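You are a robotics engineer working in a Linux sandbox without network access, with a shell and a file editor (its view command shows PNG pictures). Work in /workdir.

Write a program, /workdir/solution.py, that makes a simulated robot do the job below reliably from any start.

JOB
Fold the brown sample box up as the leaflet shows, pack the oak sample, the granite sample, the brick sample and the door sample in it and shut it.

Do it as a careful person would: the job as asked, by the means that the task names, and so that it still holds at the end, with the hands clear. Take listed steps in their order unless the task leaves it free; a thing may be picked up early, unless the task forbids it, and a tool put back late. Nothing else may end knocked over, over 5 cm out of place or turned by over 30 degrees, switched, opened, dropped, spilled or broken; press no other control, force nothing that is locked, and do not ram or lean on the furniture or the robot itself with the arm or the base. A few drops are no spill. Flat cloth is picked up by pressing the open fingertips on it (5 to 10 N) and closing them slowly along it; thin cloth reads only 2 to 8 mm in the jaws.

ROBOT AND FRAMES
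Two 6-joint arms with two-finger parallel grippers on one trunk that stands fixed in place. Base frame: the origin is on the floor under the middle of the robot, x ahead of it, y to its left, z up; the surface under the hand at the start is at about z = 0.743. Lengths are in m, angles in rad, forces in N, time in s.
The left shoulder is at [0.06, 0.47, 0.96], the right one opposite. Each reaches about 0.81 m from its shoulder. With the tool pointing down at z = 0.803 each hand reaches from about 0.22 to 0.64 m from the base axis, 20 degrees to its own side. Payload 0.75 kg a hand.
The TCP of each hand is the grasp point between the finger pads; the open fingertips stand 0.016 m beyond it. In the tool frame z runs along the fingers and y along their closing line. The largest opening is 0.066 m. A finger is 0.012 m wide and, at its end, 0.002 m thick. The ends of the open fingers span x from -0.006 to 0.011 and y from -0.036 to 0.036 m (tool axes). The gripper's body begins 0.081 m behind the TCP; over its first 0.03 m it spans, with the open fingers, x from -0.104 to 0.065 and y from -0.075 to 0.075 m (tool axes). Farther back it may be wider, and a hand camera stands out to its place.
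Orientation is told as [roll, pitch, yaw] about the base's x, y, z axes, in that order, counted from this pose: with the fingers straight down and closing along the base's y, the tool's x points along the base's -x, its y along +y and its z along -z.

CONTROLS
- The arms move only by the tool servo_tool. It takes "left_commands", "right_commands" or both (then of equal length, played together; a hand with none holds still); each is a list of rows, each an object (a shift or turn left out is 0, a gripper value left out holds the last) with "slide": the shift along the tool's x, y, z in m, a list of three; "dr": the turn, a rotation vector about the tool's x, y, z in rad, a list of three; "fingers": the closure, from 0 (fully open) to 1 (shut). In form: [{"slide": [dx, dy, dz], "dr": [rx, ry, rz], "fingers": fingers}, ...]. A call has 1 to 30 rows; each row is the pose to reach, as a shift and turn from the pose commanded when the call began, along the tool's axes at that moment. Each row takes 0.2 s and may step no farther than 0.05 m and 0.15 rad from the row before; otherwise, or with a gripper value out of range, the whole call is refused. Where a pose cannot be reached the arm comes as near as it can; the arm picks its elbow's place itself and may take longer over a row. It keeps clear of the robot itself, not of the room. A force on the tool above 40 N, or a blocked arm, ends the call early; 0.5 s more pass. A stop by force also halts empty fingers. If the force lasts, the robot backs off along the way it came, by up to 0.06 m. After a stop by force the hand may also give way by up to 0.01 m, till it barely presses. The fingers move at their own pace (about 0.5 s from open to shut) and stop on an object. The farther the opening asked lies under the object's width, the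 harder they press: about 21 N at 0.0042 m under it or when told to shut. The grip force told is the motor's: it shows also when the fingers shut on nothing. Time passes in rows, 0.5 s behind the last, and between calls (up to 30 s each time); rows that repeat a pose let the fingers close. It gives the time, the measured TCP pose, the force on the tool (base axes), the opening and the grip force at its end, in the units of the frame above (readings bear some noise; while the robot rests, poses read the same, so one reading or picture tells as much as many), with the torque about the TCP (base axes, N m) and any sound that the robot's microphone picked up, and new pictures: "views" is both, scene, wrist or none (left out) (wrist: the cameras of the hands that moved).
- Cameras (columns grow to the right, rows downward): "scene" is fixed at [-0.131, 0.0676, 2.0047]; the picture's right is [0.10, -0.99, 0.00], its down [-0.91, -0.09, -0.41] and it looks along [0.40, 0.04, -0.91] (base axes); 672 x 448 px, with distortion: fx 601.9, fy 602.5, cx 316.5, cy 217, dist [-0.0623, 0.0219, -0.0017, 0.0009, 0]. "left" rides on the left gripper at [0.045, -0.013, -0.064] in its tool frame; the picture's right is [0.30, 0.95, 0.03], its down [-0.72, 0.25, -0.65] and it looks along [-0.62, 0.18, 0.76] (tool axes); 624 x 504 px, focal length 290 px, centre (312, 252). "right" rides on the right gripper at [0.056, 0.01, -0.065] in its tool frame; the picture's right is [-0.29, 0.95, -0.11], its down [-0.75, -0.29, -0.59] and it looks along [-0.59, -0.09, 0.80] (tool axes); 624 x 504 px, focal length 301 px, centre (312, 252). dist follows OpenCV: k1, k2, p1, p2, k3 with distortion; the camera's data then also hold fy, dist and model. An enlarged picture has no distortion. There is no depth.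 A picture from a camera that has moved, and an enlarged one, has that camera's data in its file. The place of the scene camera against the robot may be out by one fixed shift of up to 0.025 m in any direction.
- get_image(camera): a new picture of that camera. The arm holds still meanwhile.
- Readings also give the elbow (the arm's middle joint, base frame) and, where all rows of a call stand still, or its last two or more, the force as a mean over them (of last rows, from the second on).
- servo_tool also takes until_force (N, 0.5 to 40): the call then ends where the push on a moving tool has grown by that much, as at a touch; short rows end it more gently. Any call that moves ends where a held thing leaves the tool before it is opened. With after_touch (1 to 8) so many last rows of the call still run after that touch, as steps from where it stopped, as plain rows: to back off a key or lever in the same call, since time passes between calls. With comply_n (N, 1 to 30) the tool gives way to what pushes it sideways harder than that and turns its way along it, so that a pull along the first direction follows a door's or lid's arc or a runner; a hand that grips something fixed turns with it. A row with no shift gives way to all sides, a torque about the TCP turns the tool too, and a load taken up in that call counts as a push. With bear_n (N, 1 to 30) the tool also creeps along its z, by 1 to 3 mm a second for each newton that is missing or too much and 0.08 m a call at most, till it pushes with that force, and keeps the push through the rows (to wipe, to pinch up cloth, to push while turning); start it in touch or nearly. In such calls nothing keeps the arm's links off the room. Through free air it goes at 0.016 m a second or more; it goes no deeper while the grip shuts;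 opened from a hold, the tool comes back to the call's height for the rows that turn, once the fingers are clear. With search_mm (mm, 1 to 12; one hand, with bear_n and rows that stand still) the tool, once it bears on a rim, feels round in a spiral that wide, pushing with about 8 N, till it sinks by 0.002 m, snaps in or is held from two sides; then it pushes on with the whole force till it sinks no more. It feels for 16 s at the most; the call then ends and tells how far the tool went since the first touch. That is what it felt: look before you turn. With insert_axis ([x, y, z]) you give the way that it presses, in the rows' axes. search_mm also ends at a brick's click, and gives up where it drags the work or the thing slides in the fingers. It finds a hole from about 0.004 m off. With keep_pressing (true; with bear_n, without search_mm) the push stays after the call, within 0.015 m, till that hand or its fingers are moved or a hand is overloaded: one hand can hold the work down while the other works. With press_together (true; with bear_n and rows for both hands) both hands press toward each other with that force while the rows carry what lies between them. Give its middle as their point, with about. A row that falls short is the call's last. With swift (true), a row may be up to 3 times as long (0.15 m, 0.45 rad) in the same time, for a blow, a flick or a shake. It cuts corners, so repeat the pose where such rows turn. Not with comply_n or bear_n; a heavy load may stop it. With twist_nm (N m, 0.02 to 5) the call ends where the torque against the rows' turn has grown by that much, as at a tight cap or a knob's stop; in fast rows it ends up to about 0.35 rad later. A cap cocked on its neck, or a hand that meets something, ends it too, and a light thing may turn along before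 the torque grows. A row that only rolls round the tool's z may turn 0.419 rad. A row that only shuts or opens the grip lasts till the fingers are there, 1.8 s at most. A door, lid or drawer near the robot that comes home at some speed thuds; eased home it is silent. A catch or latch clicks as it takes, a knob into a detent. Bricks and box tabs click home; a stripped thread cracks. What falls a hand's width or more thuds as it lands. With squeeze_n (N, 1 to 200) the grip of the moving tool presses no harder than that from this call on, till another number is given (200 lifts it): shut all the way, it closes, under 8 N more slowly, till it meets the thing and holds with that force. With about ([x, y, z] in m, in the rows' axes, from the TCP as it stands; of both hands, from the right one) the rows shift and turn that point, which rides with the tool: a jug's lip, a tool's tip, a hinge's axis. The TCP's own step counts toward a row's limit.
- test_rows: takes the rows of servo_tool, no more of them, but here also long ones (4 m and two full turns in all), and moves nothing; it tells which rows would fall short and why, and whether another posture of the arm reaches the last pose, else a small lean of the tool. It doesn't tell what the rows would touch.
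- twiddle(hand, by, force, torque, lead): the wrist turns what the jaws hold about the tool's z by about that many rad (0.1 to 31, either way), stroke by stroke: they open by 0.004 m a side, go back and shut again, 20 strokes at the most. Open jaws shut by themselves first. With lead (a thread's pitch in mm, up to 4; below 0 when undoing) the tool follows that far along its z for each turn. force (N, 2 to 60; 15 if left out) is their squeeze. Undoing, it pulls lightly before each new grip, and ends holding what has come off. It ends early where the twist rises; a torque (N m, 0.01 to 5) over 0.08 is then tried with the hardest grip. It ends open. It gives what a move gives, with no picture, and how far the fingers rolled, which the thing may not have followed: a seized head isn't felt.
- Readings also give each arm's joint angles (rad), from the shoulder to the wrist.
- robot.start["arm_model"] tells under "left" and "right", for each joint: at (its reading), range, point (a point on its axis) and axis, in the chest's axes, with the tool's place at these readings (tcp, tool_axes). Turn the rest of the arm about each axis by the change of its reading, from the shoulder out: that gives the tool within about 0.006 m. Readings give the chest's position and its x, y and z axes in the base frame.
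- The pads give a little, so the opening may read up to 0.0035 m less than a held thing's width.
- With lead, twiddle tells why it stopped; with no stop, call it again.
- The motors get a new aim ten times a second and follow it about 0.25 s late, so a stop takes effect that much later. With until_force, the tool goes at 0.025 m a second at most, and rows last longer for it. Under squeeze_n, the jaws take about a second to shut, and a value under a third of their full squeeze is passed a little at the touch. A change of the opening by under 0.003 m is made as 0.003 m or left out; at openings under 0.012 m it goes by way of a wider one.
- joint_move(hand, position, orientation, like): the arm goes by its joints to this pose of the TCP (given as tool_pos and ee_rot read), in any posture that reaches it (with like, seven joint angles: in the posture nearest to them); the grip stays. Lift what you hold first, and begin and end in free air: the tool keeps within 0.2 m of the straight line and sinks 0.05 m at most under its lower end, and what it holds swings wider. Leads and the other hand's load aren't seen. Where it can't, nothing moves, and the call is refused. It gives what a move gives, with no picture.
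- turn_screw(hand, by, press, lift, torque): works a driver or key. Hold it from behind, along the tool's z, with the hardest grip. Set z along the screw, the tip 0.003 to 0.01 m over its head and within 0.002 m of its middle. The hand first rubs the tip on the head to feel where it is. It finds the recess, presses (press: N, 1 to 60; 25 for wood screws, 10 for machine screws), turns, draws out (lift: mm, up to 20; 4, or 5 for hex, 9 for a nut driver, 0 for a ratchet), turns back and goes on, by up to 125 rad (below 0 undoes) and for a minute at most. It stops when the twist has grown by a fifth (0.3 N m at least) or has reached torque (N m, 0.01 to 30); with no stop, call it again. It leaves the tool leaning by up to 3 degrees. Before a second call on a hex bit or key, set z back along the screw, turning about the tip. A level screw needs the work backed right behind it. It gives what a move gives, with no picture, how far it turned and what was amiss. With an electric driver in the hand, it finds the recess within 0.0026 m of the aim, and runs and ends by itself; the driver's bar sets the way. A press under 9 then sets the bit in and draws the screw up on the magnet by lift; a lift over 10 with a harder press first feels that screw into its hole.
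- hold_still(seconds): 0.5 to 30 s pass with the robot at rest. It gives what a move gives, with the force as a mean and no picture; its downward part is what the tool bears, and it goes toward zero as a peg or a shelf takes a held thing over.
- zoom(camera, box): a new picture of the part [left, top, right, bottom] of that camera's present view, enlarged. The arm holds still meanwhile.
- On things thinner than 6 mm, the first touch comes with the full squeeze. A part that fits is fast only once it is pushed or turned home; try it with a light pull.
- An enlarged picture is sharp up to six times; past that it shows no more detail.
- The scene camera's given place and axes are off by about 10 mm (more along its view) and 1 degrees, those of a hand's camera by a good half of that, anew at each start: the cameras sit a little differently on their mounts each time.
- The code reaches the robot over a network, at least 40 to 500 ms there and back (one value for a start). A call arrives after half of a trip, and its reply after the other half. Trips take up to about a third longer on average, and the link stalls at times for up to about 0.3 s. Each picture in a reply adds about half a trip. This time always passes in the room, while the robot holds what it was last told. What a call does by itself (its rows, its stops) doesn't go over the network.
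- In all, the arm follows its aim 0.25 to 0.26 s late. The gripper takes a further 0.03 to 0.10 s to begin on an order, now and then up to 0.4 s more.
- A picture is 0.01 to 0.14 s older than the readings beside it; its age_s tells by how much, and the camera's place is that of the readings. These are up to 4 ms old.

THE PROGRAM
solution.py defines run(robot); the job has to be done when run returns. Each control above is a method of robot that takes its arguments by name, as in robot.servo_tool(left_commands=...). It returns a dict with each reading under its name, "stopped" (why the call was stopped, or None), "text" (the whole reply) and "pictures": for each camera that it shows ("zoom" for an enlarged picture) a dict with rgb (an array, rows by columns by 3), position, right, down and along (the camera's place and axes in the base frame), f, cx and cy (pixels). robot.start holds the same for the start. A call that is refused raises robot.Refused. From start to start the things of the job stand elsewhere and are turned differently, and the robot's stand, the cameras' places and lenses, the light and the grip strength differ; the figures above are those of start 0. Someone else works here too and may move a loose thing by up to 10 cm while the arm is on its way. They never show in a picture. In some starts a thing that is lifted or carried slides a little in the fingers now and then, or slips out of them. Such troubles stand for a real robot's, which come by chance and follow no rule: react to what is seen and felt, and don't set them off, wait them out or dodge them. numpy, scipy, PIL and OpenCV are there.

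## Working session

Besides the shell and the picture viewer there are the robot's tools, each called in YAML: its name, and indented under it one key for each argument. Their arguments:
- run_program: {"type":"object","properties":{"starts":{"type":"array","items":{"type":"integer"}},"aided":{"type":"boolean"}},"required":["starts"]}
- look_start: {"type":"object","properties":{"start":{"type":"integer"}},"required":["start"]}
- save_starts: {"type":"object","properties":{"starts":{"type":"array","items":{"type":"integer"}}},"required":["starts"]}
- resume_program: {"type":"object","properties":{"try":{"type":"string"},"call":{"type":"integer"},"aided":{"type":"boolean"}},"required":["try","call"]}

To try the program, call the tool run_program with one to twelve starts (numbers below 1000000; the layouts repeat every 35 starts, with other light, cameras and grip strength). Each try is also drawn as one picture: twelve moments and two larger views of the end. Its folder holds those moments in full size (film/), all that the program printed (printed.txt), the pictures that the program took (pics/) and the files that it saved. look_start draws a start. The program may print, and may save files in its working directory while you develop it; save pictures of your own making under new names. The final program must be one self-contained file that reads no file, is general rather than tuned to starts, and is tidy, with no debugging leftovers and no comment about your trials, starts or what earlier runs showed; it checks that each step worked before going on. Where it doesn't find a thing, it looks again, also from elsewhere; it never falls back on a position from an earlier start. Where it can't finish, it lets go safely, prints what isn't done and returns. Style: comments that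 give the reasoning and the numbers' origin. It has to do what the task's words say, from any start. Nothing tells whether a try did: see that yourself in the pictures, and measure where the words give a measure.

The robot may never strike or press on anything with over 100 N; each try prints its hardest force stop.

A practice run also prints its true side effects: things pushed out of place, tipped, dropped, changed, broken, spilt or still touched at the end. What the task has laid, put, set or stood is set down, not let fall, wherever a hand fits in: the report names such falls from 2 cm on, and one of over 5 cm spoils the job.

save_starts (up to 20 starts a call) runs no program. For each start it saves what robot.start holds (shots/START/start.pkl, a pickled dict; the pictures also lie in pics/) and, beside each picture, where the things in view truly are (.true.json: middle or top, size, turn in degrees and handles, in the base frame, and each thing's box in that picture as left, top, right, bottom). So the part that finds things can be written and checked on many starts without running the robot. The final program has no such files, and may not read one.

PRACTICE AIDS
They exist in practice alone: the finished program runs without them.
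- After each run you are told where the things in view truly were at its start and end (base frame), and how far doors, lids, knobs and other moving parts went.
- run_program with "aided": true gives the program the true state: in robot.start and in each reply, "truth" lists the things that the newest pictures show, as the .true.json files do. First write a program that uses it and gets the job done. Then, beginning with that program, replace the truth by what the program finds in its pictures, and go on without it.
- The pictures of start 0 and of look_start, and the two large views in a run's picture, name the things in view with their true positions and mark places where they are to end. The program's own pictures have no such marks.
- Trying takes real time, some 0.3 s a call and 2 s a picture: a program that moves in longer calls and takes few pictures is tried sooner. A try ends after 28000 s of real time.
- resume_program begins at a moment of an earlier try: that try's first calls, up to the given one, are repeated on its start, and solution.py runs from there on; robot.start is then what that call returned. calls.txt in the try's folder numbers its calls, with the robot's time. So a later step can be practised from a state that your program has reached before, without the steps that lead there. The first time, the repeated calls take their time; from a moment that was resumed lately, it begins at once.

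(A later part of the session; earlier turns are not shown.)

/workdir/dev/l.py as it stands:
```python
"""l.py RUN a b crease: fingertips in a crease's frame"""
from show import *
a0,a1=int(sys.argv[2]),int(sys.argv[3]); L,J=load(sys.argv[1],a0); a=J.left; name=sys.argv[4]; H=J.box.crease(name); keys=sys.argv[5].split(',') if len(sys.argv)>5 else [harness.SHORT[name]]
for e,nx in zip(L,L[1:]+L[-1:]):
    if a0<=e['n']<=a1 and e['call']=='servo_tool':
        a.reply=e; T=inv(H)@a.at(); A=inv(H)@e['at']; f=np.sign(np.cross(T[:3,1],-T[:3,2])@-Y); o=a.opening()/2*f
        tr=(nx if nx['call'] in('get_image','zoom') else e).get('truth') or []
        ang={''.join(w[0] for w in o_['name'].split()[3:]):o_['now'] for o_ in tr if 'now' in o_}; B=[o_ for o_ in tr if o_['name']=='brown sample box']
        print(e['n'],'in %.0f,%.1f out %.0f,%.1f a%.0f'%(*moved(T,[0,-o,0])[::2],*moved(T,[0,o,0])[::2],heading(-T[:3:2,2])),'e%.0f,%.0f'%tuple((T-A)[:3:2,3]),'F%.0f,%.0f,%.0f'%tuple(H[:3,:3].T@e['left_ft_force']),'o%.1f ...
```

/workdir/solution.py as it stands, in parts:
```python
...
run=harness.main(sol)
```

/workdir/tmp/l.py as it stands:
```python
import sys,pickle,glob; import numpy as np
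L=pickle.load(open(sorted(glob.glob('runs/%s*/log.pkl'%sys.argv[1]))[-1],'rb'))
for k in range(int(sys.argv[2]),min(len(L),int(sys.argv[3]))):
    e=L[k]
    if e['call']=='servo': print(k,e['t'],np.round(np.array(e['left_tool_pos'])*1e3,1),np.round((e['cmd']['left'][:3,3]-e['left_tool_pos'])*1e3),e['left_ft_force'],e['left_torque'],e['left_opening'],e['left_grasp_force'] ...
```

run_program:
  starts: [0,1,5,10,12,15,16,18]
  aided: true

```text
start 0: the program ran to its end; ended at 2618 s after 1023 calls; force stops 1, the hardest at 40 N; side effects: none; picture: runs/075_start0/film.png
truly, at the start (base frame, m): brown sample box middle [0.335, 0.189, 0.745], turned 25.0 degrees; oak sample middle [0.542, -0.071, 0.755], turned 105.0 degrees; brown sample box inside top [0.335, 0.191, 0.746], turned 25.0 degrees; granite sample middle [0.396, -0.039, 0.754], turned -169.0 degrees; brick sample middle [0.283, -0.191, 0.753], turned 15.0 degrees; door sample middle [0.421, -0.134, 0.753], turned 32.0 degrees; brown sample box inner wall middle [0.407, 0.035, 0.745], turned to -0.0 degrees (shut 90.0, open 0.0); brown sample box left front ear middle [0.268, 0.039, 0.745], turned to -0.0 degrees (shut 90.0, open 0.0); brown sample box front wall middle [0.382, 0.09, 0.745], turned to -0.0 degrees (shut 90.0, open 0.0); brown sample box wall top middle [0.395, 0.062, 0.745], turned to -0.0 degrees (shut 90.0, open 0.0); brown sample box left side middle [0.223, 0.137, 0.745], turned to 0.0 degrees (shut 90.0, open 0.0); brown sample box back wall middle [0.289, 0.288, 0.745], turned to -0.0 degrees (shut 90.0, open 0.0); brown sample box right side middle [0.448, 0.242, 0.745], turned to 0.0 degrees (shut 90.0, open 0.0); brown sample box left back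 ear middle [0.177, 0.234, 0.745], turned to 0.0 degrees (shut 90.0, open 0.0); brown sample box right front ear middle [0.493, 0.144, 0.745], turned to -0.0 degrees (shut 90.0, open 0.0); brown sample box right back ear middle [0.402, 0.339, 0.745], turned to 0.0 degrees (shut 90.0, open 0.0)
truly, at the end (base frame, m): brown sample box left lid wing middle [0.309, 0.25, 0.775], turned to 91.5 degrees (shut 90.0, open 0.0); brown sample box left side middle [0.307, 0.244, 0.772], turned to 89.7 degrees (shut 90.0, open 0.0); brown sample box lid middle [0.392, 0.289, 0.797], turned to 94.4 degrees (shut 90.0, open 0.0); brown sample box wall top middle [0.427, 0.211, 0.8], turned to 82.1 degrees (shut 90.0, open 0.0); brown sample box left back ear middle [0.302, 0.328, 0.772], turned to 89.5 degrees (shut 90.0, open 0.0); brown sample box inner wall middle [0.425, 0.214, 0.773], turned to 97.1 degrees (shut 90.0, open 0.0); brown sample box lid flap middle [0.423, 0.219, 0.77], turned to 85.4 degrees (shut 90.0, open 0.0); brown sample box front wall middle [0.428, 0.208, 0.772], turned to 89.5 degrees (shut 90.0, open 0.0); brown sample box back wall middle [0.362, 0.359, 0.772], turned to 87.8 degrees (shut 90.0, open 0.0); brown sample box right side middle [0.484, 0.322, 0.772], turned to 89.7 degrees (shut 90.0, open 0.0); leaflet middle [0.64, 0.374, 0.876], turned -74.0 degrees; air scrubber switch middle [0.489, -0.359, 0.615], turned to -0.0 degrees (shut 0.0, open 50.0)
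truly, parts that move: brown sample box inner wall turns from 90 (shut) to 0 (open) degrees: -0 at the start, -0 to 108.6 on the way, 97.1 at the end; brown sample box left front ear turns from 90 (shut) to 0 (open) degrees: -0 at the start, -19.5 to 140.7 on the way, 89.6 at the end; brown sample box front wall turns from 90 (shut) to 0 (open) degrees: -0 at the start, -0.6 to 90.7 on the way, 89.5 at the end; brown sample box wall top turns from 90 (shut) to 0 (open) degrees: -0 at the start, -0.2 to 97.6 on the way, 82.1 at the end; brown sample box left side turns from 90 (shut) to 0 (open) degrees: 0 at the start, 0 to 144.8 on the way, 89.7 at the end; brown sample box back wall turns from 90 (shut) to 0 (open) degrees: -0 at the start, -2.3 to 88.4 on the way, 87.8 at the end; brown sample box right side turns from 90 (shut) to 0 (open) degrees: 0 at the start, 0 to 144.4 on the way, 89.7 at the end; brown sample box left back ear turns from 90 (shut) to 0 (open) degrees: 0 at the start, -19.7 to 149.2 on the way, 89.5 at the end

start 1: the program ran to its end; ended at 2679 s after 1083 calls; force stops 1, the hardest at 40 N; side effects: none; picture: runs/075_start1/film.png
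truly, at the start (base frame, m): brown sample box middle [0.473, 0.166, 0.732], turned -17.0 degrees; oak sample middle [0.427, -0.122, 0.741], turned 47.0 degrees; brown sample box inside top [0.473, 0.167, 0.734], turned -17.0 degrees; granite sample middle [0.522, -0.228, 0.741], turned -84.0 degrees; brick sample middle [0.351, -0.209, 0.74], turned -66.0 degrees; door sample middle [0.569, -0.08, 0.739], turned 177.0 degrees; brown sample box left front ear middle [0.323, 0.098, 0.732], turned to -0.0 degrees (shut 90.0, open 0.0); brown sample box front wall middle [0.441, 0.061, 0.732], turned to -0.0 degrees (shut 90.0, open 0.0); brown sample box wall top middle [0.433, 0.031, 0.732], turned to -0.0 degrees (shut 90.0, open 0.0); brown sample box inner wall middle [0.424, 0.002, 0.732], turned to -0.0 degrees (shut 90.0, open 0.0); brown sample box left side middle [0.354, 0.201, 0.732], turned to 0.0 degrees (shut 90.0, open 0.0); brown sample box right front ear middle [0.561, 0.027, 0.732], turned to -0.0 degrees (shut 90.0, open 0.0); brown sample box left back ear middle [0.385, 0.304, 0.732], turned to 0.0 degrees (shut 90.0, open 0.0); brown sample box back wall middle [0.504, 0.27, 0.732], turned to -0.0 degrees (shut 90.0, open 0.0); brown sample box right side middle [0.592, 0.13, 0.732], turned to 0.0 degrees (shut 90.0, open 0.0); brown sample box right back ear middle [0.623, 0.233, 0.732], turned to 0.0 degrees (shut 90.0, open 0.0)
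truly, at the end (base frame, m): brown sample box left lid wing middle [0.377, 0.262, 0.763], turned to 95.7 degrees (shut 90.0, open 0.0); brown sample box left side middle [0.369, 0.26, 0.76], turned to 89.7 degrees (shut 90.0, open 0.0); brown sample box lid middle [0.462, 0.233, 0.784], turned to 94.6 degrees (shut 90.0, open 0.0); brown sample box wall top middle [0.432, 0.152, 0.788], turned to 85.4 degrees (shut 90.0, open 0.0); brown sample box left back ear middle [0.424, 0.323, 0.76], turned to 89.6 degrees (shut 90.0, open 0.0); brown sample box inner wall middle [0.433, 0.156, 0.761], turned to 93.8 degrees (shut 90.0, open 0.0); brown sample box lid flap middle [0.435, 0.16, 0.757], turned to 85.2 degrees (shut 90.0, open 0.0); brown sample box front wall middle [0.431, 0.149, 0.76], turned to 89.5 degrees (shut 90.0, open 0.0); brown sample box back wall middle [0.488, 0.304, 0.76], turned to 87.9 degrees (shut 90.0, open 0.0); brown sample box right side middle [0.55, 0.192, 0.76], turned to 89.7 degrees (shut 90.0, open 0.0); air scrubber switch middle [0.364, -0.451, 0.603], turned to -0.0 degrees (shut 0.0, open 50.0); leaflet middle [0.751, 0.176, 0.863], turned -102.0 degrees
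truly, parts that move: brown sample box left front ear turns from 90 (shut) to 0 (open) degrees: -0 at the start, -19 to 142 on the way, 89.6 at the end; brown sample box front wall turns from 90 (shut) to 0 (open) degrees: -0 at the start, -0.5 to 91 on the way, 89.5 at the end; brown sample box wall top turns from 90 (shut) to 0 (open) degrees: -0 at the start, -0 to 97.3 on the way, 85.4 at the end; brown sample box inner wall turns from 90 (shut) to 0 (open) degrees: -0 at the start, -0.2 to 109.6 on the way, 93.8 at the end; brown sample box left side turns from 90 (shut) to 0 (open) degrees: 0 at the start, 0 to 144.6 on the way, 89.7 at the end; brown sample box right front ear turns from 90 (shut) to 0 (open) degrees: -0 at the start, -22.7 to 139.2 on the way, 89.6 at the end; brown sample box left back ear turns from 90 (shut) to 0 (open) degrees: 0 at the start, -19.3 to 148.8 on the way, 89.6 at the end; brown sample box back wall turns from 90 (shut) to 0 (open) degrees: -0 at the start, -2 to 90.5 on the way, 87.9 at the end

start 5: the program ran to its end; ended at 775 s after 317 calls; force stops 3, the hardest at 58 N; side effects: none; picture: runs/075_start5/film.png
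truly, at the start (base frame, m): brown sample box middle [0.272, 0.373, 0.741], turned 15.0 degrees; oak sample middle [0.224, 0.11, 0.751], turned -34.0 degrees; brown sample box inside top [0.271, 0.374, 0.743], turned 15.0 degrees; granite sample middle [0.481, 0.004, 0.749], turned -130.0 degrees; brick sample middle [0.347, 0.022, 0.75], turned 6.0 degrees; door sample middle [0.418, 0.178, 0.749], turned -130.0 degrees; brown sample box right side middle [0.392, 0.405, 0.741], turned to 0.0 degrees (shut 90.0, open 0.0); brown sample box back wall middle [0.244, 0.478, 0.741], turned to -0.0 degrees (shut 90.0, open 0.0); brown sample box inner wall middle [0.316, 0.208, 0.741], turned to -0.0 degrees (shut 90.0, open 0.0); brown sample box right back ear middle [0.364, 0.509, 0.741], turned to 0.0 degrees (shut 90.0, open 0.0); brown sample box front wall middle [0.3, 0.267, 0.741], turned to -0.0 degrees (shut 90.0, open 0.0); brown sample box right front ear middle [0.42, 0.301, 0.741], turned to -0.0 degrees (shut 90.0, open 0.0); brown sample box wall top middle [0.308, 0.237, 0.741], turned to -0.0 degrees (shut 90.0, open 0.0); leaflet middle [0.599, 0.392, 0.872], turned -74.0 degrees; brown sample box lid middle [0.217, 0.578, 0.741], turned to 0.0 degrees (shut 90.0, open 0.0); brown sample box right lid wing middle [0.325, 0.611, 0.741], turned to 0.0 degrees (shut 90.0, open 0.0)
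truly, at the end (base frame, m): brown sample box middle [0.383, 0.428, 0.741], turned 15.0 degrees; oak sample middle [0.224, 0.11, 0.751], turned -34.0 degrees; brown sample box inside top [0.383, 0.43, 0.743], turned 15.0 degrees; granite sample middle [0.481, 0.004, 0.749], turned -130.0 degrees; brick sample middle [0.347, 0.022, 0.75], turned 6.0 degrees; door sample middle [0.418, 0.178, 0.749], turned -130.0 degrees; leaflet middle [0.6, 0.392, 0.872], turned -74.0 degrees; brown sample box left front ear middle [0.311, 0.298, 0.768], turned to -10.6 degrees (shut 90.0, open 0.0); brown sample box right front ear middle [0.508, 0.351, 0.768], turned to -5.4 degrees (shut 90.0, open 0.0); brown sample box front wall middle [0.411, 0.323, 0.741], turned to 0.0 degrees (shut 90.0, open 0.0); brown sample box wall top middle [0.42, 0.293, 0.741], turned to 0.0 degrees (shut 90.0, open 0.0); brown sample box inner wall middle [0.427, 0.263, 0.741], turned to -0.0 degrees (shut 90.0, open 0.0); brown sample box left side middle [0.288, 0.403, 0.769], turned to 87.0 degrees (shut 90.0, open 0.0); brown sample box right side middle [0.478, 0.454, 0.769], turned to 86.5 degrees (shut 90.0, open 0.0); brown sample box left back ear middle [0.255, 0.504, 0.768], turned to -10.8 degrees (shut 90.0, open 0.0); brown sample box right back ear middle [0.452, 0.558, 0.768], turned to -3.8 degrees (shut 90.0, open 0.0)
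truly, parts that move: brown sample box right side turns from 90 (shut) to 0 (open) degrees: 0 at the start, 0 to 146.3 on the way, 86.5 at the end; brown sample box back wall turns from 90 (shut) to 0 (open) degrees: -0 at the start, -0.3 to 0.4 on the way, 0 at the end; brown sample box inner wall turns from 90 (shut) to 0 (open) degrees: -0 at the start, -0 to -0 on the way, -0 at the end; brown sample box right back ear turns from 90 (shut) to 0 (open) degrees: 0 at the start, -24 to 0 on the way, -3.8 at the end; brown sample box front wall turns from 90 (shut) to 0 (open) degrees: -0 at the start, -0 to 0.2 on the way, 0 at the end; brown sample box right front ear turns from 90 (shut) to 0 (open) degrees: -0 at the start, -23.7 to -0 on the way, -5.4 at the end; brown sample box wall top turns from 90 (shut) to 0 (open) degrees: -0 at the start, -0 to -0 on the way, 0 at the end; brown sample box lid turns from 90 (shut) to 0 (open) degrees: 0 at the start, -0.1 to 0.1 on the way, -0 at the end

start 10: the program ran to its end; ended at 2726 s after 1039 calls; force stops 5, the hardest at 52 N; side effects: none; picture: runs/075_start10/film.png
truly, at the start (base frame, m): brown sample box middle [0.423, 0.291, 0.741], turned 9.0 degrees; oak sample middle [0.287, 0.071, 0.75], turned -29.0 degrees; brown sample box inside top [0.423, 0.293, 0.742], turned 9.0 degrees; granite sample middle [0.424, -0.006, 0.75], turned -90.0 degrees; brick sample middle [0.646, 0.113, 0.749], turned 13.0 degrees; door sample middle [0.538, -0.031, 0.748], turned -27.0 degrees; brown sample box back wall middle [0.406, 0.399, 0.741], turned to -0.0 degrees (shut 90.0, open 0.0); brown sample box right side middle [0.546, 0.311, 0.741], turned to 0.0 degrees (shut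 90.0, open 0.0); brown sample box right back ear middle [0.529, 0.417, 0.741], turned to 0.0 degrees (shut 90.0, open 0.0); brown sample box left side middle [0.301, 0.271, 0.741], turned to 0.0 degrees (shut 90.0, open 0.0); brown sample box front wall middle [0.441, 0.183, 0.741], turned to -0.0 degrees (shut 90.0, open 0.0); brown sample box left back ear middle [0.284, 0.377, 0.741], turned to 0.0 degrees (shut 90.0, open 0.0); brown sample box wall top middle [0.446, 0.152, 0.741], turned to -0.0 degrees (shut 90.0, open 0.0); brown sample box right front ear middle [0.563, 0.204, 0.741], turned to -0.0 degrees (shut 90.0, open 0.0); brown sample box lid middle [0.389, 0.501, 0.741], turned to 0.0 degrees (shut 90.0, open 0.0); brown sample box left front ear middle [0.318, 0.165, 0.741], turned to -0.0 degrees (shut 90.0, open 0.0)
truly, at the end (base frame, m): brown sample box middle [0.39, 0.258, 0.741], turned 14.0 degrees; brown sample box left lid wing middle [0.302, 0.238, 0.793], turned to 94.0 degrees (shut 90.0, open 0.0); brown sample box left side middle [0.297, 0.235, 0.769], turned to 90.2 degrees (shut 90.0, open 0.0); brown sample box lid middle [0.388, 0.268, 0.813], turned to 80.8 degrees (shut 90.0, open 0.0); brown sample box lid flap middle [0.407, 0.192, 0.806], turned to 93.4 degrees (shut 90.0, open 0.0); brown sample box wall top middle [0.409, 0.182, 0.796], turned to 87.3 degrees (shut 90.0, open 0.0); brown sample box inner wall middle [0.408, 0.186, 0.769], turned to 91.9 degrees (shut 90.0, open 0.0); brown sample box front wall middle [0.41, 0.179, 0.769], turned to 89.5 degrees (shut 90.0, open 0.0); brown sample box back wall middle [0.37, 0.339, 0.769], turned to 86.7 degrees (shut 90.0, open 0.0); brown sample box right side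 middle [0.483, 0.281, 0.769], turned to 90.6 degrees (shut 90.0, open 0.0)
truly, parts that move: brown sample box back wall turns from 90 (shut) to 0 (open) degrees: -0 at the start, -2 to 90.6 on the way, 86.7 at the end; brown sample box right side turns from 90 (shut) to 0 (open) degrees: 0 at the start, 0 to 146.7 on the way, 90.6 at the end; brown sample box right back ear turns from 90 (shut) to 0 (open) degrees: 0 at the start, -25.1 to 147.5 on the way, 89.5 at the end; brown sample box left side turns from 90 (shut) to 0 (open) degrees: 0 at the start, 0 to 145.9 on the way, 90.2 at the end; brown sample box front wall turns from 90 (shut) to 0 (open) degrees: -0 at the start, -0 to 90.7 on the way, 89.5 at the end; brown sample box left back ear turns from 90 (shut) to 0 (open) degrees: 0 at the start, -22.7 to 148 on the way, 89.4 at the end; brown sample box wall top turns from 90 (shut) to 0 (open) degrees: -0 at the start, -0 to 97.6 on the way, 87.3 at the end; brown sample box right front ear turns from 90 (shut) to 0 (open) degrees: -0 at the start, -24.8 to 140.6 on the way, 89.6 at the end

start 12: the program ran to its end; ended at 733 s after 300 calls; force stops 0; side effects: none; picture: runs/075_start12/film.png
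truly, at the start (base frame, m): brown sample box middle [0.375, 0.388, 0.732], turned 13.0 degrees; oak sample middle [0.322, 0.025, 0.741], turned -145.0 degrees; brown sample box inside top [0.374, 0.389, 0.734], turned 13.0 degrees; granite sample middle [0.509, 0.095, 0.741], turned -120.0 degrees; brick sample middle [0.425, 0.074, 0.74], turned 78.0 degrees; door sample middle [0.504, 0.0, 0.739], turned 82.0 degrees; brown sample box back wall middle [0.349, 0.494, 0.732], turned to -0.0 degrees (shut 90.0, open 0.0); brown sample box right side middle [0.496, 0.416, 0.732], turned to 0.0 degrees (shut 90.0, open 0.0); brown sample box right back ear middle [0.47, 0.521, 0.732], turned to 0.0 degrees (shut 90.0, open 0.0); leaflet middle [0.613, 0.527, 0.863], turned -79.0 degrees; brown sample box left side middle [0.254, 0.359, 0.732], turned to 0.0 degrees (shut 90.0, open 0.0); brown sample box left back ear middle [0.229, 0.464, 0.732], turned to 0.0 degrees (shut 90.0, open 0.0); brown sample box front wall middle [0.4, 0.281, 0.732], turned to -0.0 degrees (shut 90.0, open 0.0); brown sample box lid middle [0.325, 0.595, 0.732], turned to 0.0 degrees (shut 90.0, open 0.0); brown sample box right front ear middle [0.52, 0.312, 0.732], turned to -0.0 degrees (shut 90.0, open 0.0); brown sample box right lid wing middle [0.435, 0.625, 0.732], turned to 0.0 degrees (shut 90.0, open 0.0)
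truly, at the end (base frame, m): brown sample box middle [0.411, 0.376, 0.732], turned 24.0 degrees; oak sample middle [0.322, 0.025, 0.741], turned -145.0 degrees; brown sample box inside top [0.41, 0.378, 0.734], turned 24.0 degrees; granite sample middle [0.509, 0.095, 0.741], turned -120.0 degrees; brick sample middle [0.425, 0.074, 0.74], turned 78.0 degrees; door sample middle [0.504, 0.0, 0.739], turned 82.0 degrees; brown sample box left back ear middle [0.273, 0.431, 0.76], turned to -9.2 degrees (shut 90.0, open 0.0); brown sample box left side middle [0.321, 0.336, 0.76], turned to 86.4 degrees (shut 90.0, open 0.0); brown sample box back wall middle [0.366, 0.476, 0.732], turned to -0.1 degrees (shut 90.0, open 0.0); brown sample box left lid wing middle [0.218, 0.527, 0.732], turned to 0.1 degrees (shut 90.0, open 0.0); brown sample box right back ear middle [0.462, 0.517, 0.759], turned to -12.4 degrees (shut 90.0, open 0.0); brown sample box lid middle [0.323, 0.57, 0.732], turned to 0.0 degrees (shut 90.0, open 0.0); brown sample box right side middle [0.5, 0.417, 0.76], turned to 87.0 degrees (shut 90.0, open 0.0); brown sample box left front ear middle [0.361, 0.236, 0.759], turned to -9.0 degrees (shut 90.0, open 0.0); brown sample box lid flap middle [0.282, 0.661, 0.732], turned to 0.0 degrees (shut 90.0, open 0.0); brown sample box right lid wing middle [0.424, 0.62, 0.732], turned to 0.4 degrees (shut 90.0, open 0.0)
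truly, parts that move: brown sample box back wall turns from 90 (shut) to 0 (open) degrees: -0 at the start, -1.1 to -0 on the way, -0.1 at the end; brown sample box right side turns from 90 (shut) to 0 (open) degrees: 0 at the start, 0 to 147.3 on the way, 87 at the end; brown sample box right back ear turns from 90 (shut) to 0 (open) degrees: 0 at the start, -27 to 0 on the way, -12.4 at the end; brown sample box left side turns from 90 (shut) to 0 (open) degrees: 0 at the start, 0 to 145.4 on the way, 86.4 at the end; brown sample box left back ear turns from 90 (shut) to 0 (open) degrees: 0 at the start, -21.6 to 0.1 on the way, -9.2 at the end; brown sample box front wall turns from 90 (shut) to 0 (open) degrees: -0 at the start, -0 to 0.7 on the way, 0.7 at the end; brown sample box lid turns from 90 (shut) to 0 (open) degrees: 0 at the start, 0 to 0 on the way, 0 at the end; brown sample box right front ear turns from 90 (shut) to 0 (open) degrees: -0 at the start, -26.7 to -0 on the way, -7.9 at the end

start 15: the program ran to its end; ended at 2192 s after 896 calls; force stops 0; side effects: none; picture: runs/075_start15/film.png
truly, at the start (base frame, m): brown sample box middle [0.459, 0.227, 0.736], turned 1.0 degrees; oak sample middle [0.474, -0.18, 0.747], turned -110.0 degrees; brown sample box inside top [0.459, 0.229, 0.738], turned 1.0 degrees; granite sample middle [0.56, -0.145, 0.744], turned 91.0 degrees; brick sample middle [0.231, -0.124, 0.745], turned 97.0 degrees; door sample middle [0.397, -0.081, 0.743], turned -98.0 degrees; brown sample box left front ear middle [0.338, 0.117, 0.736], turned to -0.0 degrees (shut 90.0, open 0.0); brown sample box left side middle [0.335, 0.224, 0.736], turned to 0.0 degrees (shut 90.0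, open 0.0); brown sample box front wall middle [0.462, 0.118, 0.736], turned to -0.0 degrees (shut 90.0, open 0.0); brown sample box wall top middle [0.462, 0.087, 0.736], turned to -0.0 degrees (shut 90.0, open 0.0); brown sample box inner wall middle [0.463, 0.057, 0.736], turned to -0.0 degrees (shut 90.0, open 0.0); brown sample box left back ear middle [0.332, 0.332, 0.736], turned to 0.0 degrees (shut 90.0, open 0.0); brown sample box back wall middle [0.456, 0.337, 0.736], turned to -0.0 degrees (shut 90.0, open 0.0); brown sample box right front ear middle [0.586, 0.123, 0.736], turned to -0.0 degrees (shut 90.0, open 0.0); brown sample box right side middle [0.583, 0.23, 0.736], turned to 0.0 degrees (shut 90.0, open 0.0); brown sample box left lid wing middle [0.341, 0.441, 0.736], turned to 0.0 degrees (shut 90.0, open 0.0)
truly, at the end (base frame, m): brown sample box middle [0.437, 0.24, 0.736], turned -15.0 degrees; brown sample box left lid wing middle [0.35, 0.266, 0.791], turned to 94.7 degrees (shut 90.0, open 0.0); brown sample box left side middle [0.343, 0.266, 0.764], turned to 89.5 degrees (shut 90.0, open 0.0); brown sample box lid middle [0.439, 0.251, 0.811], turned to 78.8 degrees (shut 90.0, open 0.0); brown sample box lid flap middle [0.419, 0.175, 0.807], turned to 93.4 degrees (shut 90.0, open 0.0); brown sample box wall top middle [0.416, 0.165, 0.791], turned to 92.9 degrees (shut 90.0, open 0.0); brown sample box inner wall middle [0.417, 0.168, 0.764], turned to 86.3 degrees (shut 90.0, open 0.0); brown sample box front wall middle [0.415, 0.161, 0.764], turned to 89.5 degrees (shut 90.0, open 0.0); brown sample box back wall middle [0.458, 0.321, 0.764], turned to 86.5 degrees (shut 90.0, open 0.0); air scrubber switch middle [0.38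, -0.372, 0.607], turned to -0.0 degrees (shut 0.0, open 50.0)
truly, parts that move: brown sample box left front ear turns from 90 (shut) to 0 (open) degrees: -0 at the start, -20 to 141.1 on the way, 89.6 at the end; brown sample box left side turns from 90 (shut) to 0 (open) degrees: 0 at the start, 0 to 145 on the way, 89.5 at the end; brown sample box front wall turns from 90 (shut) to 0 (open) degrees: -0 at the start, -0.4 to 91 on the way, 89.5 at the end; brown sample box wall top turns from 90 (shut) to 0 (open) degrees: -0 at the start, -0 to 97.5 on the way, 92.9 at the end; brown sample box inner wall turns from 90 (shut) to 0 (open) degrees: -0 at the start, -0.1 to 108.1 on the way, 86.3 at the end; brown sample box left back ear turns from 90 (shut) to 0 (open) degrees: 0 at the start, -20.3 to 149.8 on the way, 89.4 at the end; brown sample box back wall turns from 90 (shut) to 0 (open) degrees: -0 at the start, -1.9 to 90.6 on the way, 86.5 at the end; brown sample box right front ear turns from 90 (shut) to 0 (open) degrees: -0 at the start, -23.2 to 141.4 on the way, 89.6 at the end

start 16: the program ran to its end; ended at 2510 s after 1006 calls; force stops 4, the hardest at 68 N; side effects: none; picture: runs/075_start16/film.png
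truly, at the start (base frame, m): brown sample box middle [0.362, 0.254, 0.739], turned 22.0 degrees; oak sample middle [0.519, -0.092, 0.748], turned -82.0 degrees; brown sample box inside top [0.361, 0.256, 0.74], turned 22.0 degrees; granite sample middle [0.418, -0.041, 0.747], turned 19.0 degrees; brick sample middle [0.307, 0.014, 0.747], turned 131.0 degrees; door sample middle [0.426, -0.123, 0.747], turned -36.0 degrees; brown sample box front wall middle [0.403, 0.153, 0.739], turned to -0.0 degrees (shut 90.0, open 0.0); brown sample box left side middle [0.247, 0.207, 0.739], turned to 0.0 degrees (shut 90.0, open 0.0); brown sample box back wall middle [0.32, 0.355, 0.739], turned to -0.0 degrees (shut 90.0, open 0.0); brown sample box wall top middle [0.415, 0.125, 0.739], turned to -0.0 degrees (shut 90.0, open 0.0); brown sample box left front ear middle [0.288, 0.108, 0.739], turned to -0.0 degrees (shut 90.0, open 0.0); brown sample box right side middle [0.477, 0.302, 0.739], turned to 0.0 degrees (shut 90.0, open 0.0); brown sample box left back ear middle [0.206, 0.307, 0.739], turned to 0.0 degrees (shut 90.0, open 0.0); brown sample box inner wall middle [0.427, 0.097, 0.739], turned to -0.0 degrees (shut 90.0, open 0.0); brown sample box right front ear middle [0.518, 0.202, 0.739], turned to -0.0 degrees (shut 90.0, open 0.0); brown sample box right back ear middle [0.436, 0.401, 0.739], turned to 0.0 degrees (shut 90.0, open 0.0)
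truly, at the end (base frame, m): brown sample box left lid wing middle [0.314, 0.249, 0.769], turned to 91.5 degrees (shut 90.0, open 0.0); brown sample box left side middle [0.311, 0.243, 0.766], turned to 89.7 degrees (shut 90.0, open 0.0); brown sample box lid middle [0.397, 0.288, 0.79], turned to 94.5 degrees (shut 90.0, open 0.0); brown sample box wall top middle [0.431, 0.21, 0.794], turned to 82.8 degrees (shut 90.0, open 0.0); brown sample box inner wall middle [0.43, 0.213, 0.767], turned to 96.4 degrees (shut 90.0, open 0.0); brown sample box lid flap middle [0.428, 0.217, 0.764], turned to 85.3 degrees (shut 90.0, open 0.0); brown sample box front wall middle [0.433, 0.207, 0.766], turned to 89.5 degrees (shut 90.0, open 0.0); brown sample box back wall middle [0.366, 0.357, 0.766], turned to 87.8 degrees (shut 90.0, open 0.0); brown sample box right side middle [0.488, 0.321, 0.766], turned to 89.7 degrees (shut 90.0, open 0.0); leaflet middle [0.641, 0.427, 0.87], turned -75.0 degrees; air scrubber switch middle [0.527, -0.339, 0.609], turned to -0.0 degrees (shut 0.0, open 50.0)
truly, parts that move: brown sample box front wall turns from 90 (shut) to 0 (open) degrees: -0 at the start, -0.3 to 90.7 on the way, 89.5 at the end; brown sample box left side turns from 90 (shut) to 0 (open) degrees: 0 at the start, 0 to 144.7 on the way, 89.7 at the end; brown sample box back wall turns from 90 (shut) to 0 (open) degrees: -0 at the start, -1.9 to 90.6 on the way, 87.8 at the end; brown sample box wall top turns from 90 (shut) to 0 (open) degrees: -0 at the start, -0.1 to 98 on the way, 82.8 at the end; brown sample box left front ear turns from 90 (shut) to 0 (open) degrees: -0 at the start, -19.2 to 140.2 on the way, 89.6 at the end; brown sample box right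 side turns from 90 (shut) to 0 (open) degrees: 0 at the start, 0 to 145.6 on the way, 89.7 at the end; brown sample box left back ear turns from 90 (shut) to 0 (open) degrees: 0 at the start, -19.4 to 148.1 on the way, 89.5 at the end; brown sample box inner wall turns from 90 (shut) to 0 (open) degrees: -0 at the start, -0 to 108.3 on the way, 96.4 at the end

start 18: the program ran to its end; ended at 2451 s after 935 calls; force stops 0; side effects: none; picture: runs/075_start18/film.png
truly, at the start (base frame, m): brown sample box middle [0.289, 0.169, 0.744], turned -8.0 degrees; oak sample middle [0.448, -0.122, 0.755], turned 119.0 degrees; brown sample box inside top [0.289, 0.171, 0.746], turned -8.0 degrees; granite sample middle [0.219, -0.158, 0.752], turned -102.0 degrees; brick sample middle [0.334, -0.098, 0.753], turned -133.0 degrees; door sample middle [0.399, -0.235, 0.751], turned 139.0 degrees; brown sample box front wall middle [0.274, 0.061, 0.744], turned to -0.0 degrees (shut 90.0, open 0.0); brown sample box wall top middle [0.269, 0.031, 0.744], turned to -0.0 degrees (shut 90.0, open 0.0); brown sample box inner wall middle [0.265, 0.0, 0.744], turned to -0.0 degrees (shut 90.0, open 0.0); brown sample box right front ear middle [0.397, 0.045, 0.744], turned to -0.0 degrees (shut 90.0, open 0.0); brown sample box right side middle [0.412, 0.152, 0.744], turned to 0.0 degrees (shut 90.0, open 0.0); brown sample box left side middle [0.166, 0.187, 0.744], turned to 0.0 degrees (shut 90.0, open 0.0); brown sample box back wall middle [0.305, 0.277, 0.744], turned to -0.0 degrees (shut 90.0, open 0.0); brown sample box right back ear middle [0.427, 0.258, 0.744], turned to 0.0 degrees (shut 90.0, open 0.0); brown sample box left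 back ear middle [0.182, 0.293, 0.744], turned to 0.0 degrees (shut 90.0, open 0.0); leaflet middle [0.635, 0.166, 0.876], turned -96.0 degrees
truly, at the end (base frame, m): brown sample box middle [0.385, 0.216, 0.744], turned 1.0 degrees; oak sample middle [0.448, -0.122, 0.755], turned 119.0 degrees; brown sample box inside top [0.385, 0.217, 0.746], turned 1.0 degrees; granite sample middle [0.219, -0.158, 0.752], turned -102.0 degrees; brick sample middle [0.424, 0.245, 0.756], turned -179.0 degrees; door sample middle [0.399, -0.235, 0.751], turned 139.0 degrees; brown sample box lid flap middle [0.382, 0.463, 0.888], turned to 62.8 degrees (shut 90.0, open 0.0); brown sample box left lid wing middle [0.292, 0.394, 0.84], turned to 93.2 degrees (shut 90.0, open 0.0); brown sample box lid middle [0.383, 0.404, 0.821], turned to -1.3 degrees (shut 90.0, open 0.0); brown sample box right lid wing middle [0.473, 0.396, 0.84], turned to 94.3 degrees (shut 90.0, open 0.0); brown sample box left back ear middle [0.316, 0.295, 0.772], turned to 86.3 degrees (shut 90.0, open 0.0); brown sample box back wall middle [0.384, 0.319, 0.761], turned to 36.4 degrees (shut 90.0, open 0.0); brown sample box left side middle [0.288, 0.215, 0.772], turned to 89.1 degrees (shut 90.0, open 0.0); brown sample box right back ear middle [0.452, 0.296, 0.772], turned to 86.4 degrees (shut 90.0, open 0.0); brown sample box front wall middle [0.386, 0.134, 0.772], turned to 89.5 degrees (shut 90.0, open 0.0); brown sample box wall top middle [0.386, 0.137, 0.8], turned to 82.5 degrees (shut 90.0, open 0.0)
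truly, parts that move: brown sample box front wall turns from 90 (shut) to 0 (open) degrees: -0 at the start, -0 to 90.7 on the way, 89.5 at the end; brown sample box wall top turns from 90 (shut) to 0 (open) degrees: -0 at the start, -0.1 to 97.4 on the way, 82.5 at the end; brown sample box inner wall turns from 90 (shut) to 0 (open) degrees: -0 at the start, -0 to 108.5 on the way, 96.6 at the end; brown sample box right front ear turns from 90 (shut) to 0 (open) degrees: -0 at the start, -22.8 to 140.5 on the way, 89.6 at the end; brown sample box right side turns from 90 (shut) to 0 (open) degrees: 0 at the start, 0 to 146 on the way, 88.8 at the end; brown sample box left side turns from 90 (shut) to 0 (open) degrees: 0 at the start, 0 to 144.5 on the way, 89.1 at the end; brown sample box back wall turns from 90 (shut) to 0 (open) degrees: -0 at the start, -2 to 90.5 on the way, 36.4 at the end; brown sample box right back ear turns from 90 (shut) to 0 (open) degrees: 0 at the start, -23.1 to 148.8 on the way, 86.4 at the end
```

```bash
cd /workdir && cat > sb <<'E'
#!/bin/sh
# sb RUN: setbacks of every start of a run
for d in /workdir/runs/$1_*; do printf "== %s: " "${d##*_}"; grep -E "SETBACK|FAILED|DONE|REFUSED|lid_gap" $d/log.txt | sed -E 's/ +/ /g; s/ [0-9]+s / /; s/stopped in row [0-9]+ //; s/the force on the tool passed its limit at/force/; s/ \(the readings.*//; s/SETBACK in //; s/\[\(.run.*\)\]//; s/\(left hand\): //' | cut -c1-60 | tr '\n' ';'; echo; done
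E
chmod +x sb; ./sb 075
```

```text
== start0: 207 bend the fingers have not got hold of the card;335 bear force 40 N;819 carry (right hand): the held thing left the tool; the co;1023 FAILED  IndexError('index 40 is out of bounds for axis ;
== start1: 245 slide_to the fingers have not got hold of the card;466 roll_front force 40 N;925 take the fingers have not got hold of a sample;1083 FAILED  IndexError('index 80 is out of bounds for axis ;
== start10: 207 bend force 40 N;218 bend force 40 N;229 bend force 40 N;352 bear force 52 N;741 take the fingers have not got hold of a sample;777 take the fingers have not got hold of a sample;814 take the fingers have not got hold of a sample;851 take the fingers have not got hold of a sample;888 take the fingers have not got hold of a sample;1030 bear force 40 N;1039 FAILED  IndexError('index 520 is out of bounds for axis;
== start12: 260 look the box does not look as it should;268 look the box does not look as it should;276 look the box does not look as it should;284 look the box does not look as it should;292 look the box does not look as it should;300 look the box does not look as it should;300 FAILED  GiveUp(Setback('the box does not look as it shou;
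== start15: 246 look the box does not look as it should;879 close_lid the tuck has landed on the front wall;896 FAILED  IndexError('index 600 is out of bounds for axis ;
== start16: 125 bend the fingers have not got hold of the card;148 bend the fingers have not got hold of the card;225 bear force 40 N;398 bear force 68 N;648 bear force 44 N;678 bear force 40 N;1006 FAILED  IndexError('index 360 is out of bounds for axis;
== start18: 48 survey the box was moved during the calibration;95 survey the box was moved during the calibration;824 take a pose was out of reach;847 take the fingers have not got hold of a sample;869 take a pose was out of reach;891 take a pose was out of reach;913 take a pose was out of reach;935 take a pose was out of reach;935 FAILED  GiveUp(Setback('a pose was out of reach'));
== start5: 151 slide_to force 58 N;163 slide_to force 56 N;175 slide_to force 52 N;277 turn_ear there is no room for this step;285 look the box does not look as it should;293 look the box does not look as it should;301 look the box does not look as it should;309 look the box does not look as it should;317 look the box does not look as it should;317 FAILED  GiveUp(Setback('the box does not look as it shou;
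```

```bash
cd /workdir && cat > ll <<'E'
#!/bin/sh
/workdir/py dev/l.py "$@" | sed -E 's/,-?[0-9]+,-?[0-9]+ t/ t/; s/ t0$//; s/in //; s/out //'
E
chmod +x ll; ./ll 075_start15 877 879 "back wall" bw,l,lf,llw,rlw;  ./lg 075_start15 879 | cut -c1-300; ./ll 075_start10 1024 1031 "back wall" bw,l,lf,llw,rlw,ls,rs; ./lg 075_start10 1030| cut -c1-300
```

```text
877 -147,92.9 -113,111.9 a119 e-6,1 F2,6,1 o38.7 g1 70 93 95 100 B-84
878 -149,77.4 -119,104.2 a132 e-4,15 F2,10,15 o40.0 g7 71 99 95 100 B-84
879 -149,76.0 -120,104.1 a134 e-4,17 F3,12,17 o40.7 g9 70 100 95 100 B-84
== 075_start15
@879 SETBACK in close_lid the tuck has landed on the front wall
left!; ! right hand out of reach, approached as far as the arm can: row 3 (row 3: the arm would meet the other arm; short by 0.021 m and 0 rad); @893 442 241 -15 wt=88/93 iw=100/86 bw=88/86 l=77/79 lf=99/93 lfe=87/90 rbe=92/89 lbe=95/89 0.94 F21
shut; @896 FAILED [('run', 95), ('attempt', 1791), ('shut', 1760), ('lid_gap', 1756)] IndexError('index 600 is out of bounds for axis 0 with size 40')
real 1750s cpu 200s
1024 -147,61.9 -119,86.9 a132 e-3,1 F5,3,1 o37.1 g1 80 100 94 99 90 91 B-82
1025 -161,64.8 -117,84.8 a115 e-1,3 F-4,-2,4 o47.6 g2 80 94 94 99 90 91 B-82
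1026 -161,64.9 -118,84.9 a115 e-1,3 F-4,-2,5 o47.6 g2 80 94 94 100 91 B-82
1027 -161,64.8 -118,84.7 a115 e-1,3 F-4,-2,3 o47.5 g2 80 94 94 101 91 B-82
1028 -161,64.9 -118,84.7 a115 e-1,3 F-4,-2,3 o47.4 g2 80 94 94 102 91 B-82
1029 -170,69.7 -119,83.6 a105 e-0,10 F-0,1,12 o52.2 g3 80 95 94 102 91 B-82
1030 -178,73.9 -123,83.4 a100 e-1,20 F-2,-2,7 o55.7 g2 78 97 94 105 91 B-85
1031 -187,107.5 -122,119.1 a100 e2,-5 F-0,1,-2 o66.0 g0 81 93 94 105 91 B-85
== 075_start10
STOP force left 40; @1030 SETBACK in bear force left 40
@1037 384 262 14 bw=85/87 l=81/81 lf=85/93 rbe=89/90 lbe=90/89 rlw=99/105 0.97 F13; shut; @1039 FAILED [('run', 95), ('attempt', 1791), ('shut', 1760), ('lid_gap', 1756)] IndexError('index 520 is out of bounds for axis 0 with size 40')
real 2068s cpu 188s
```

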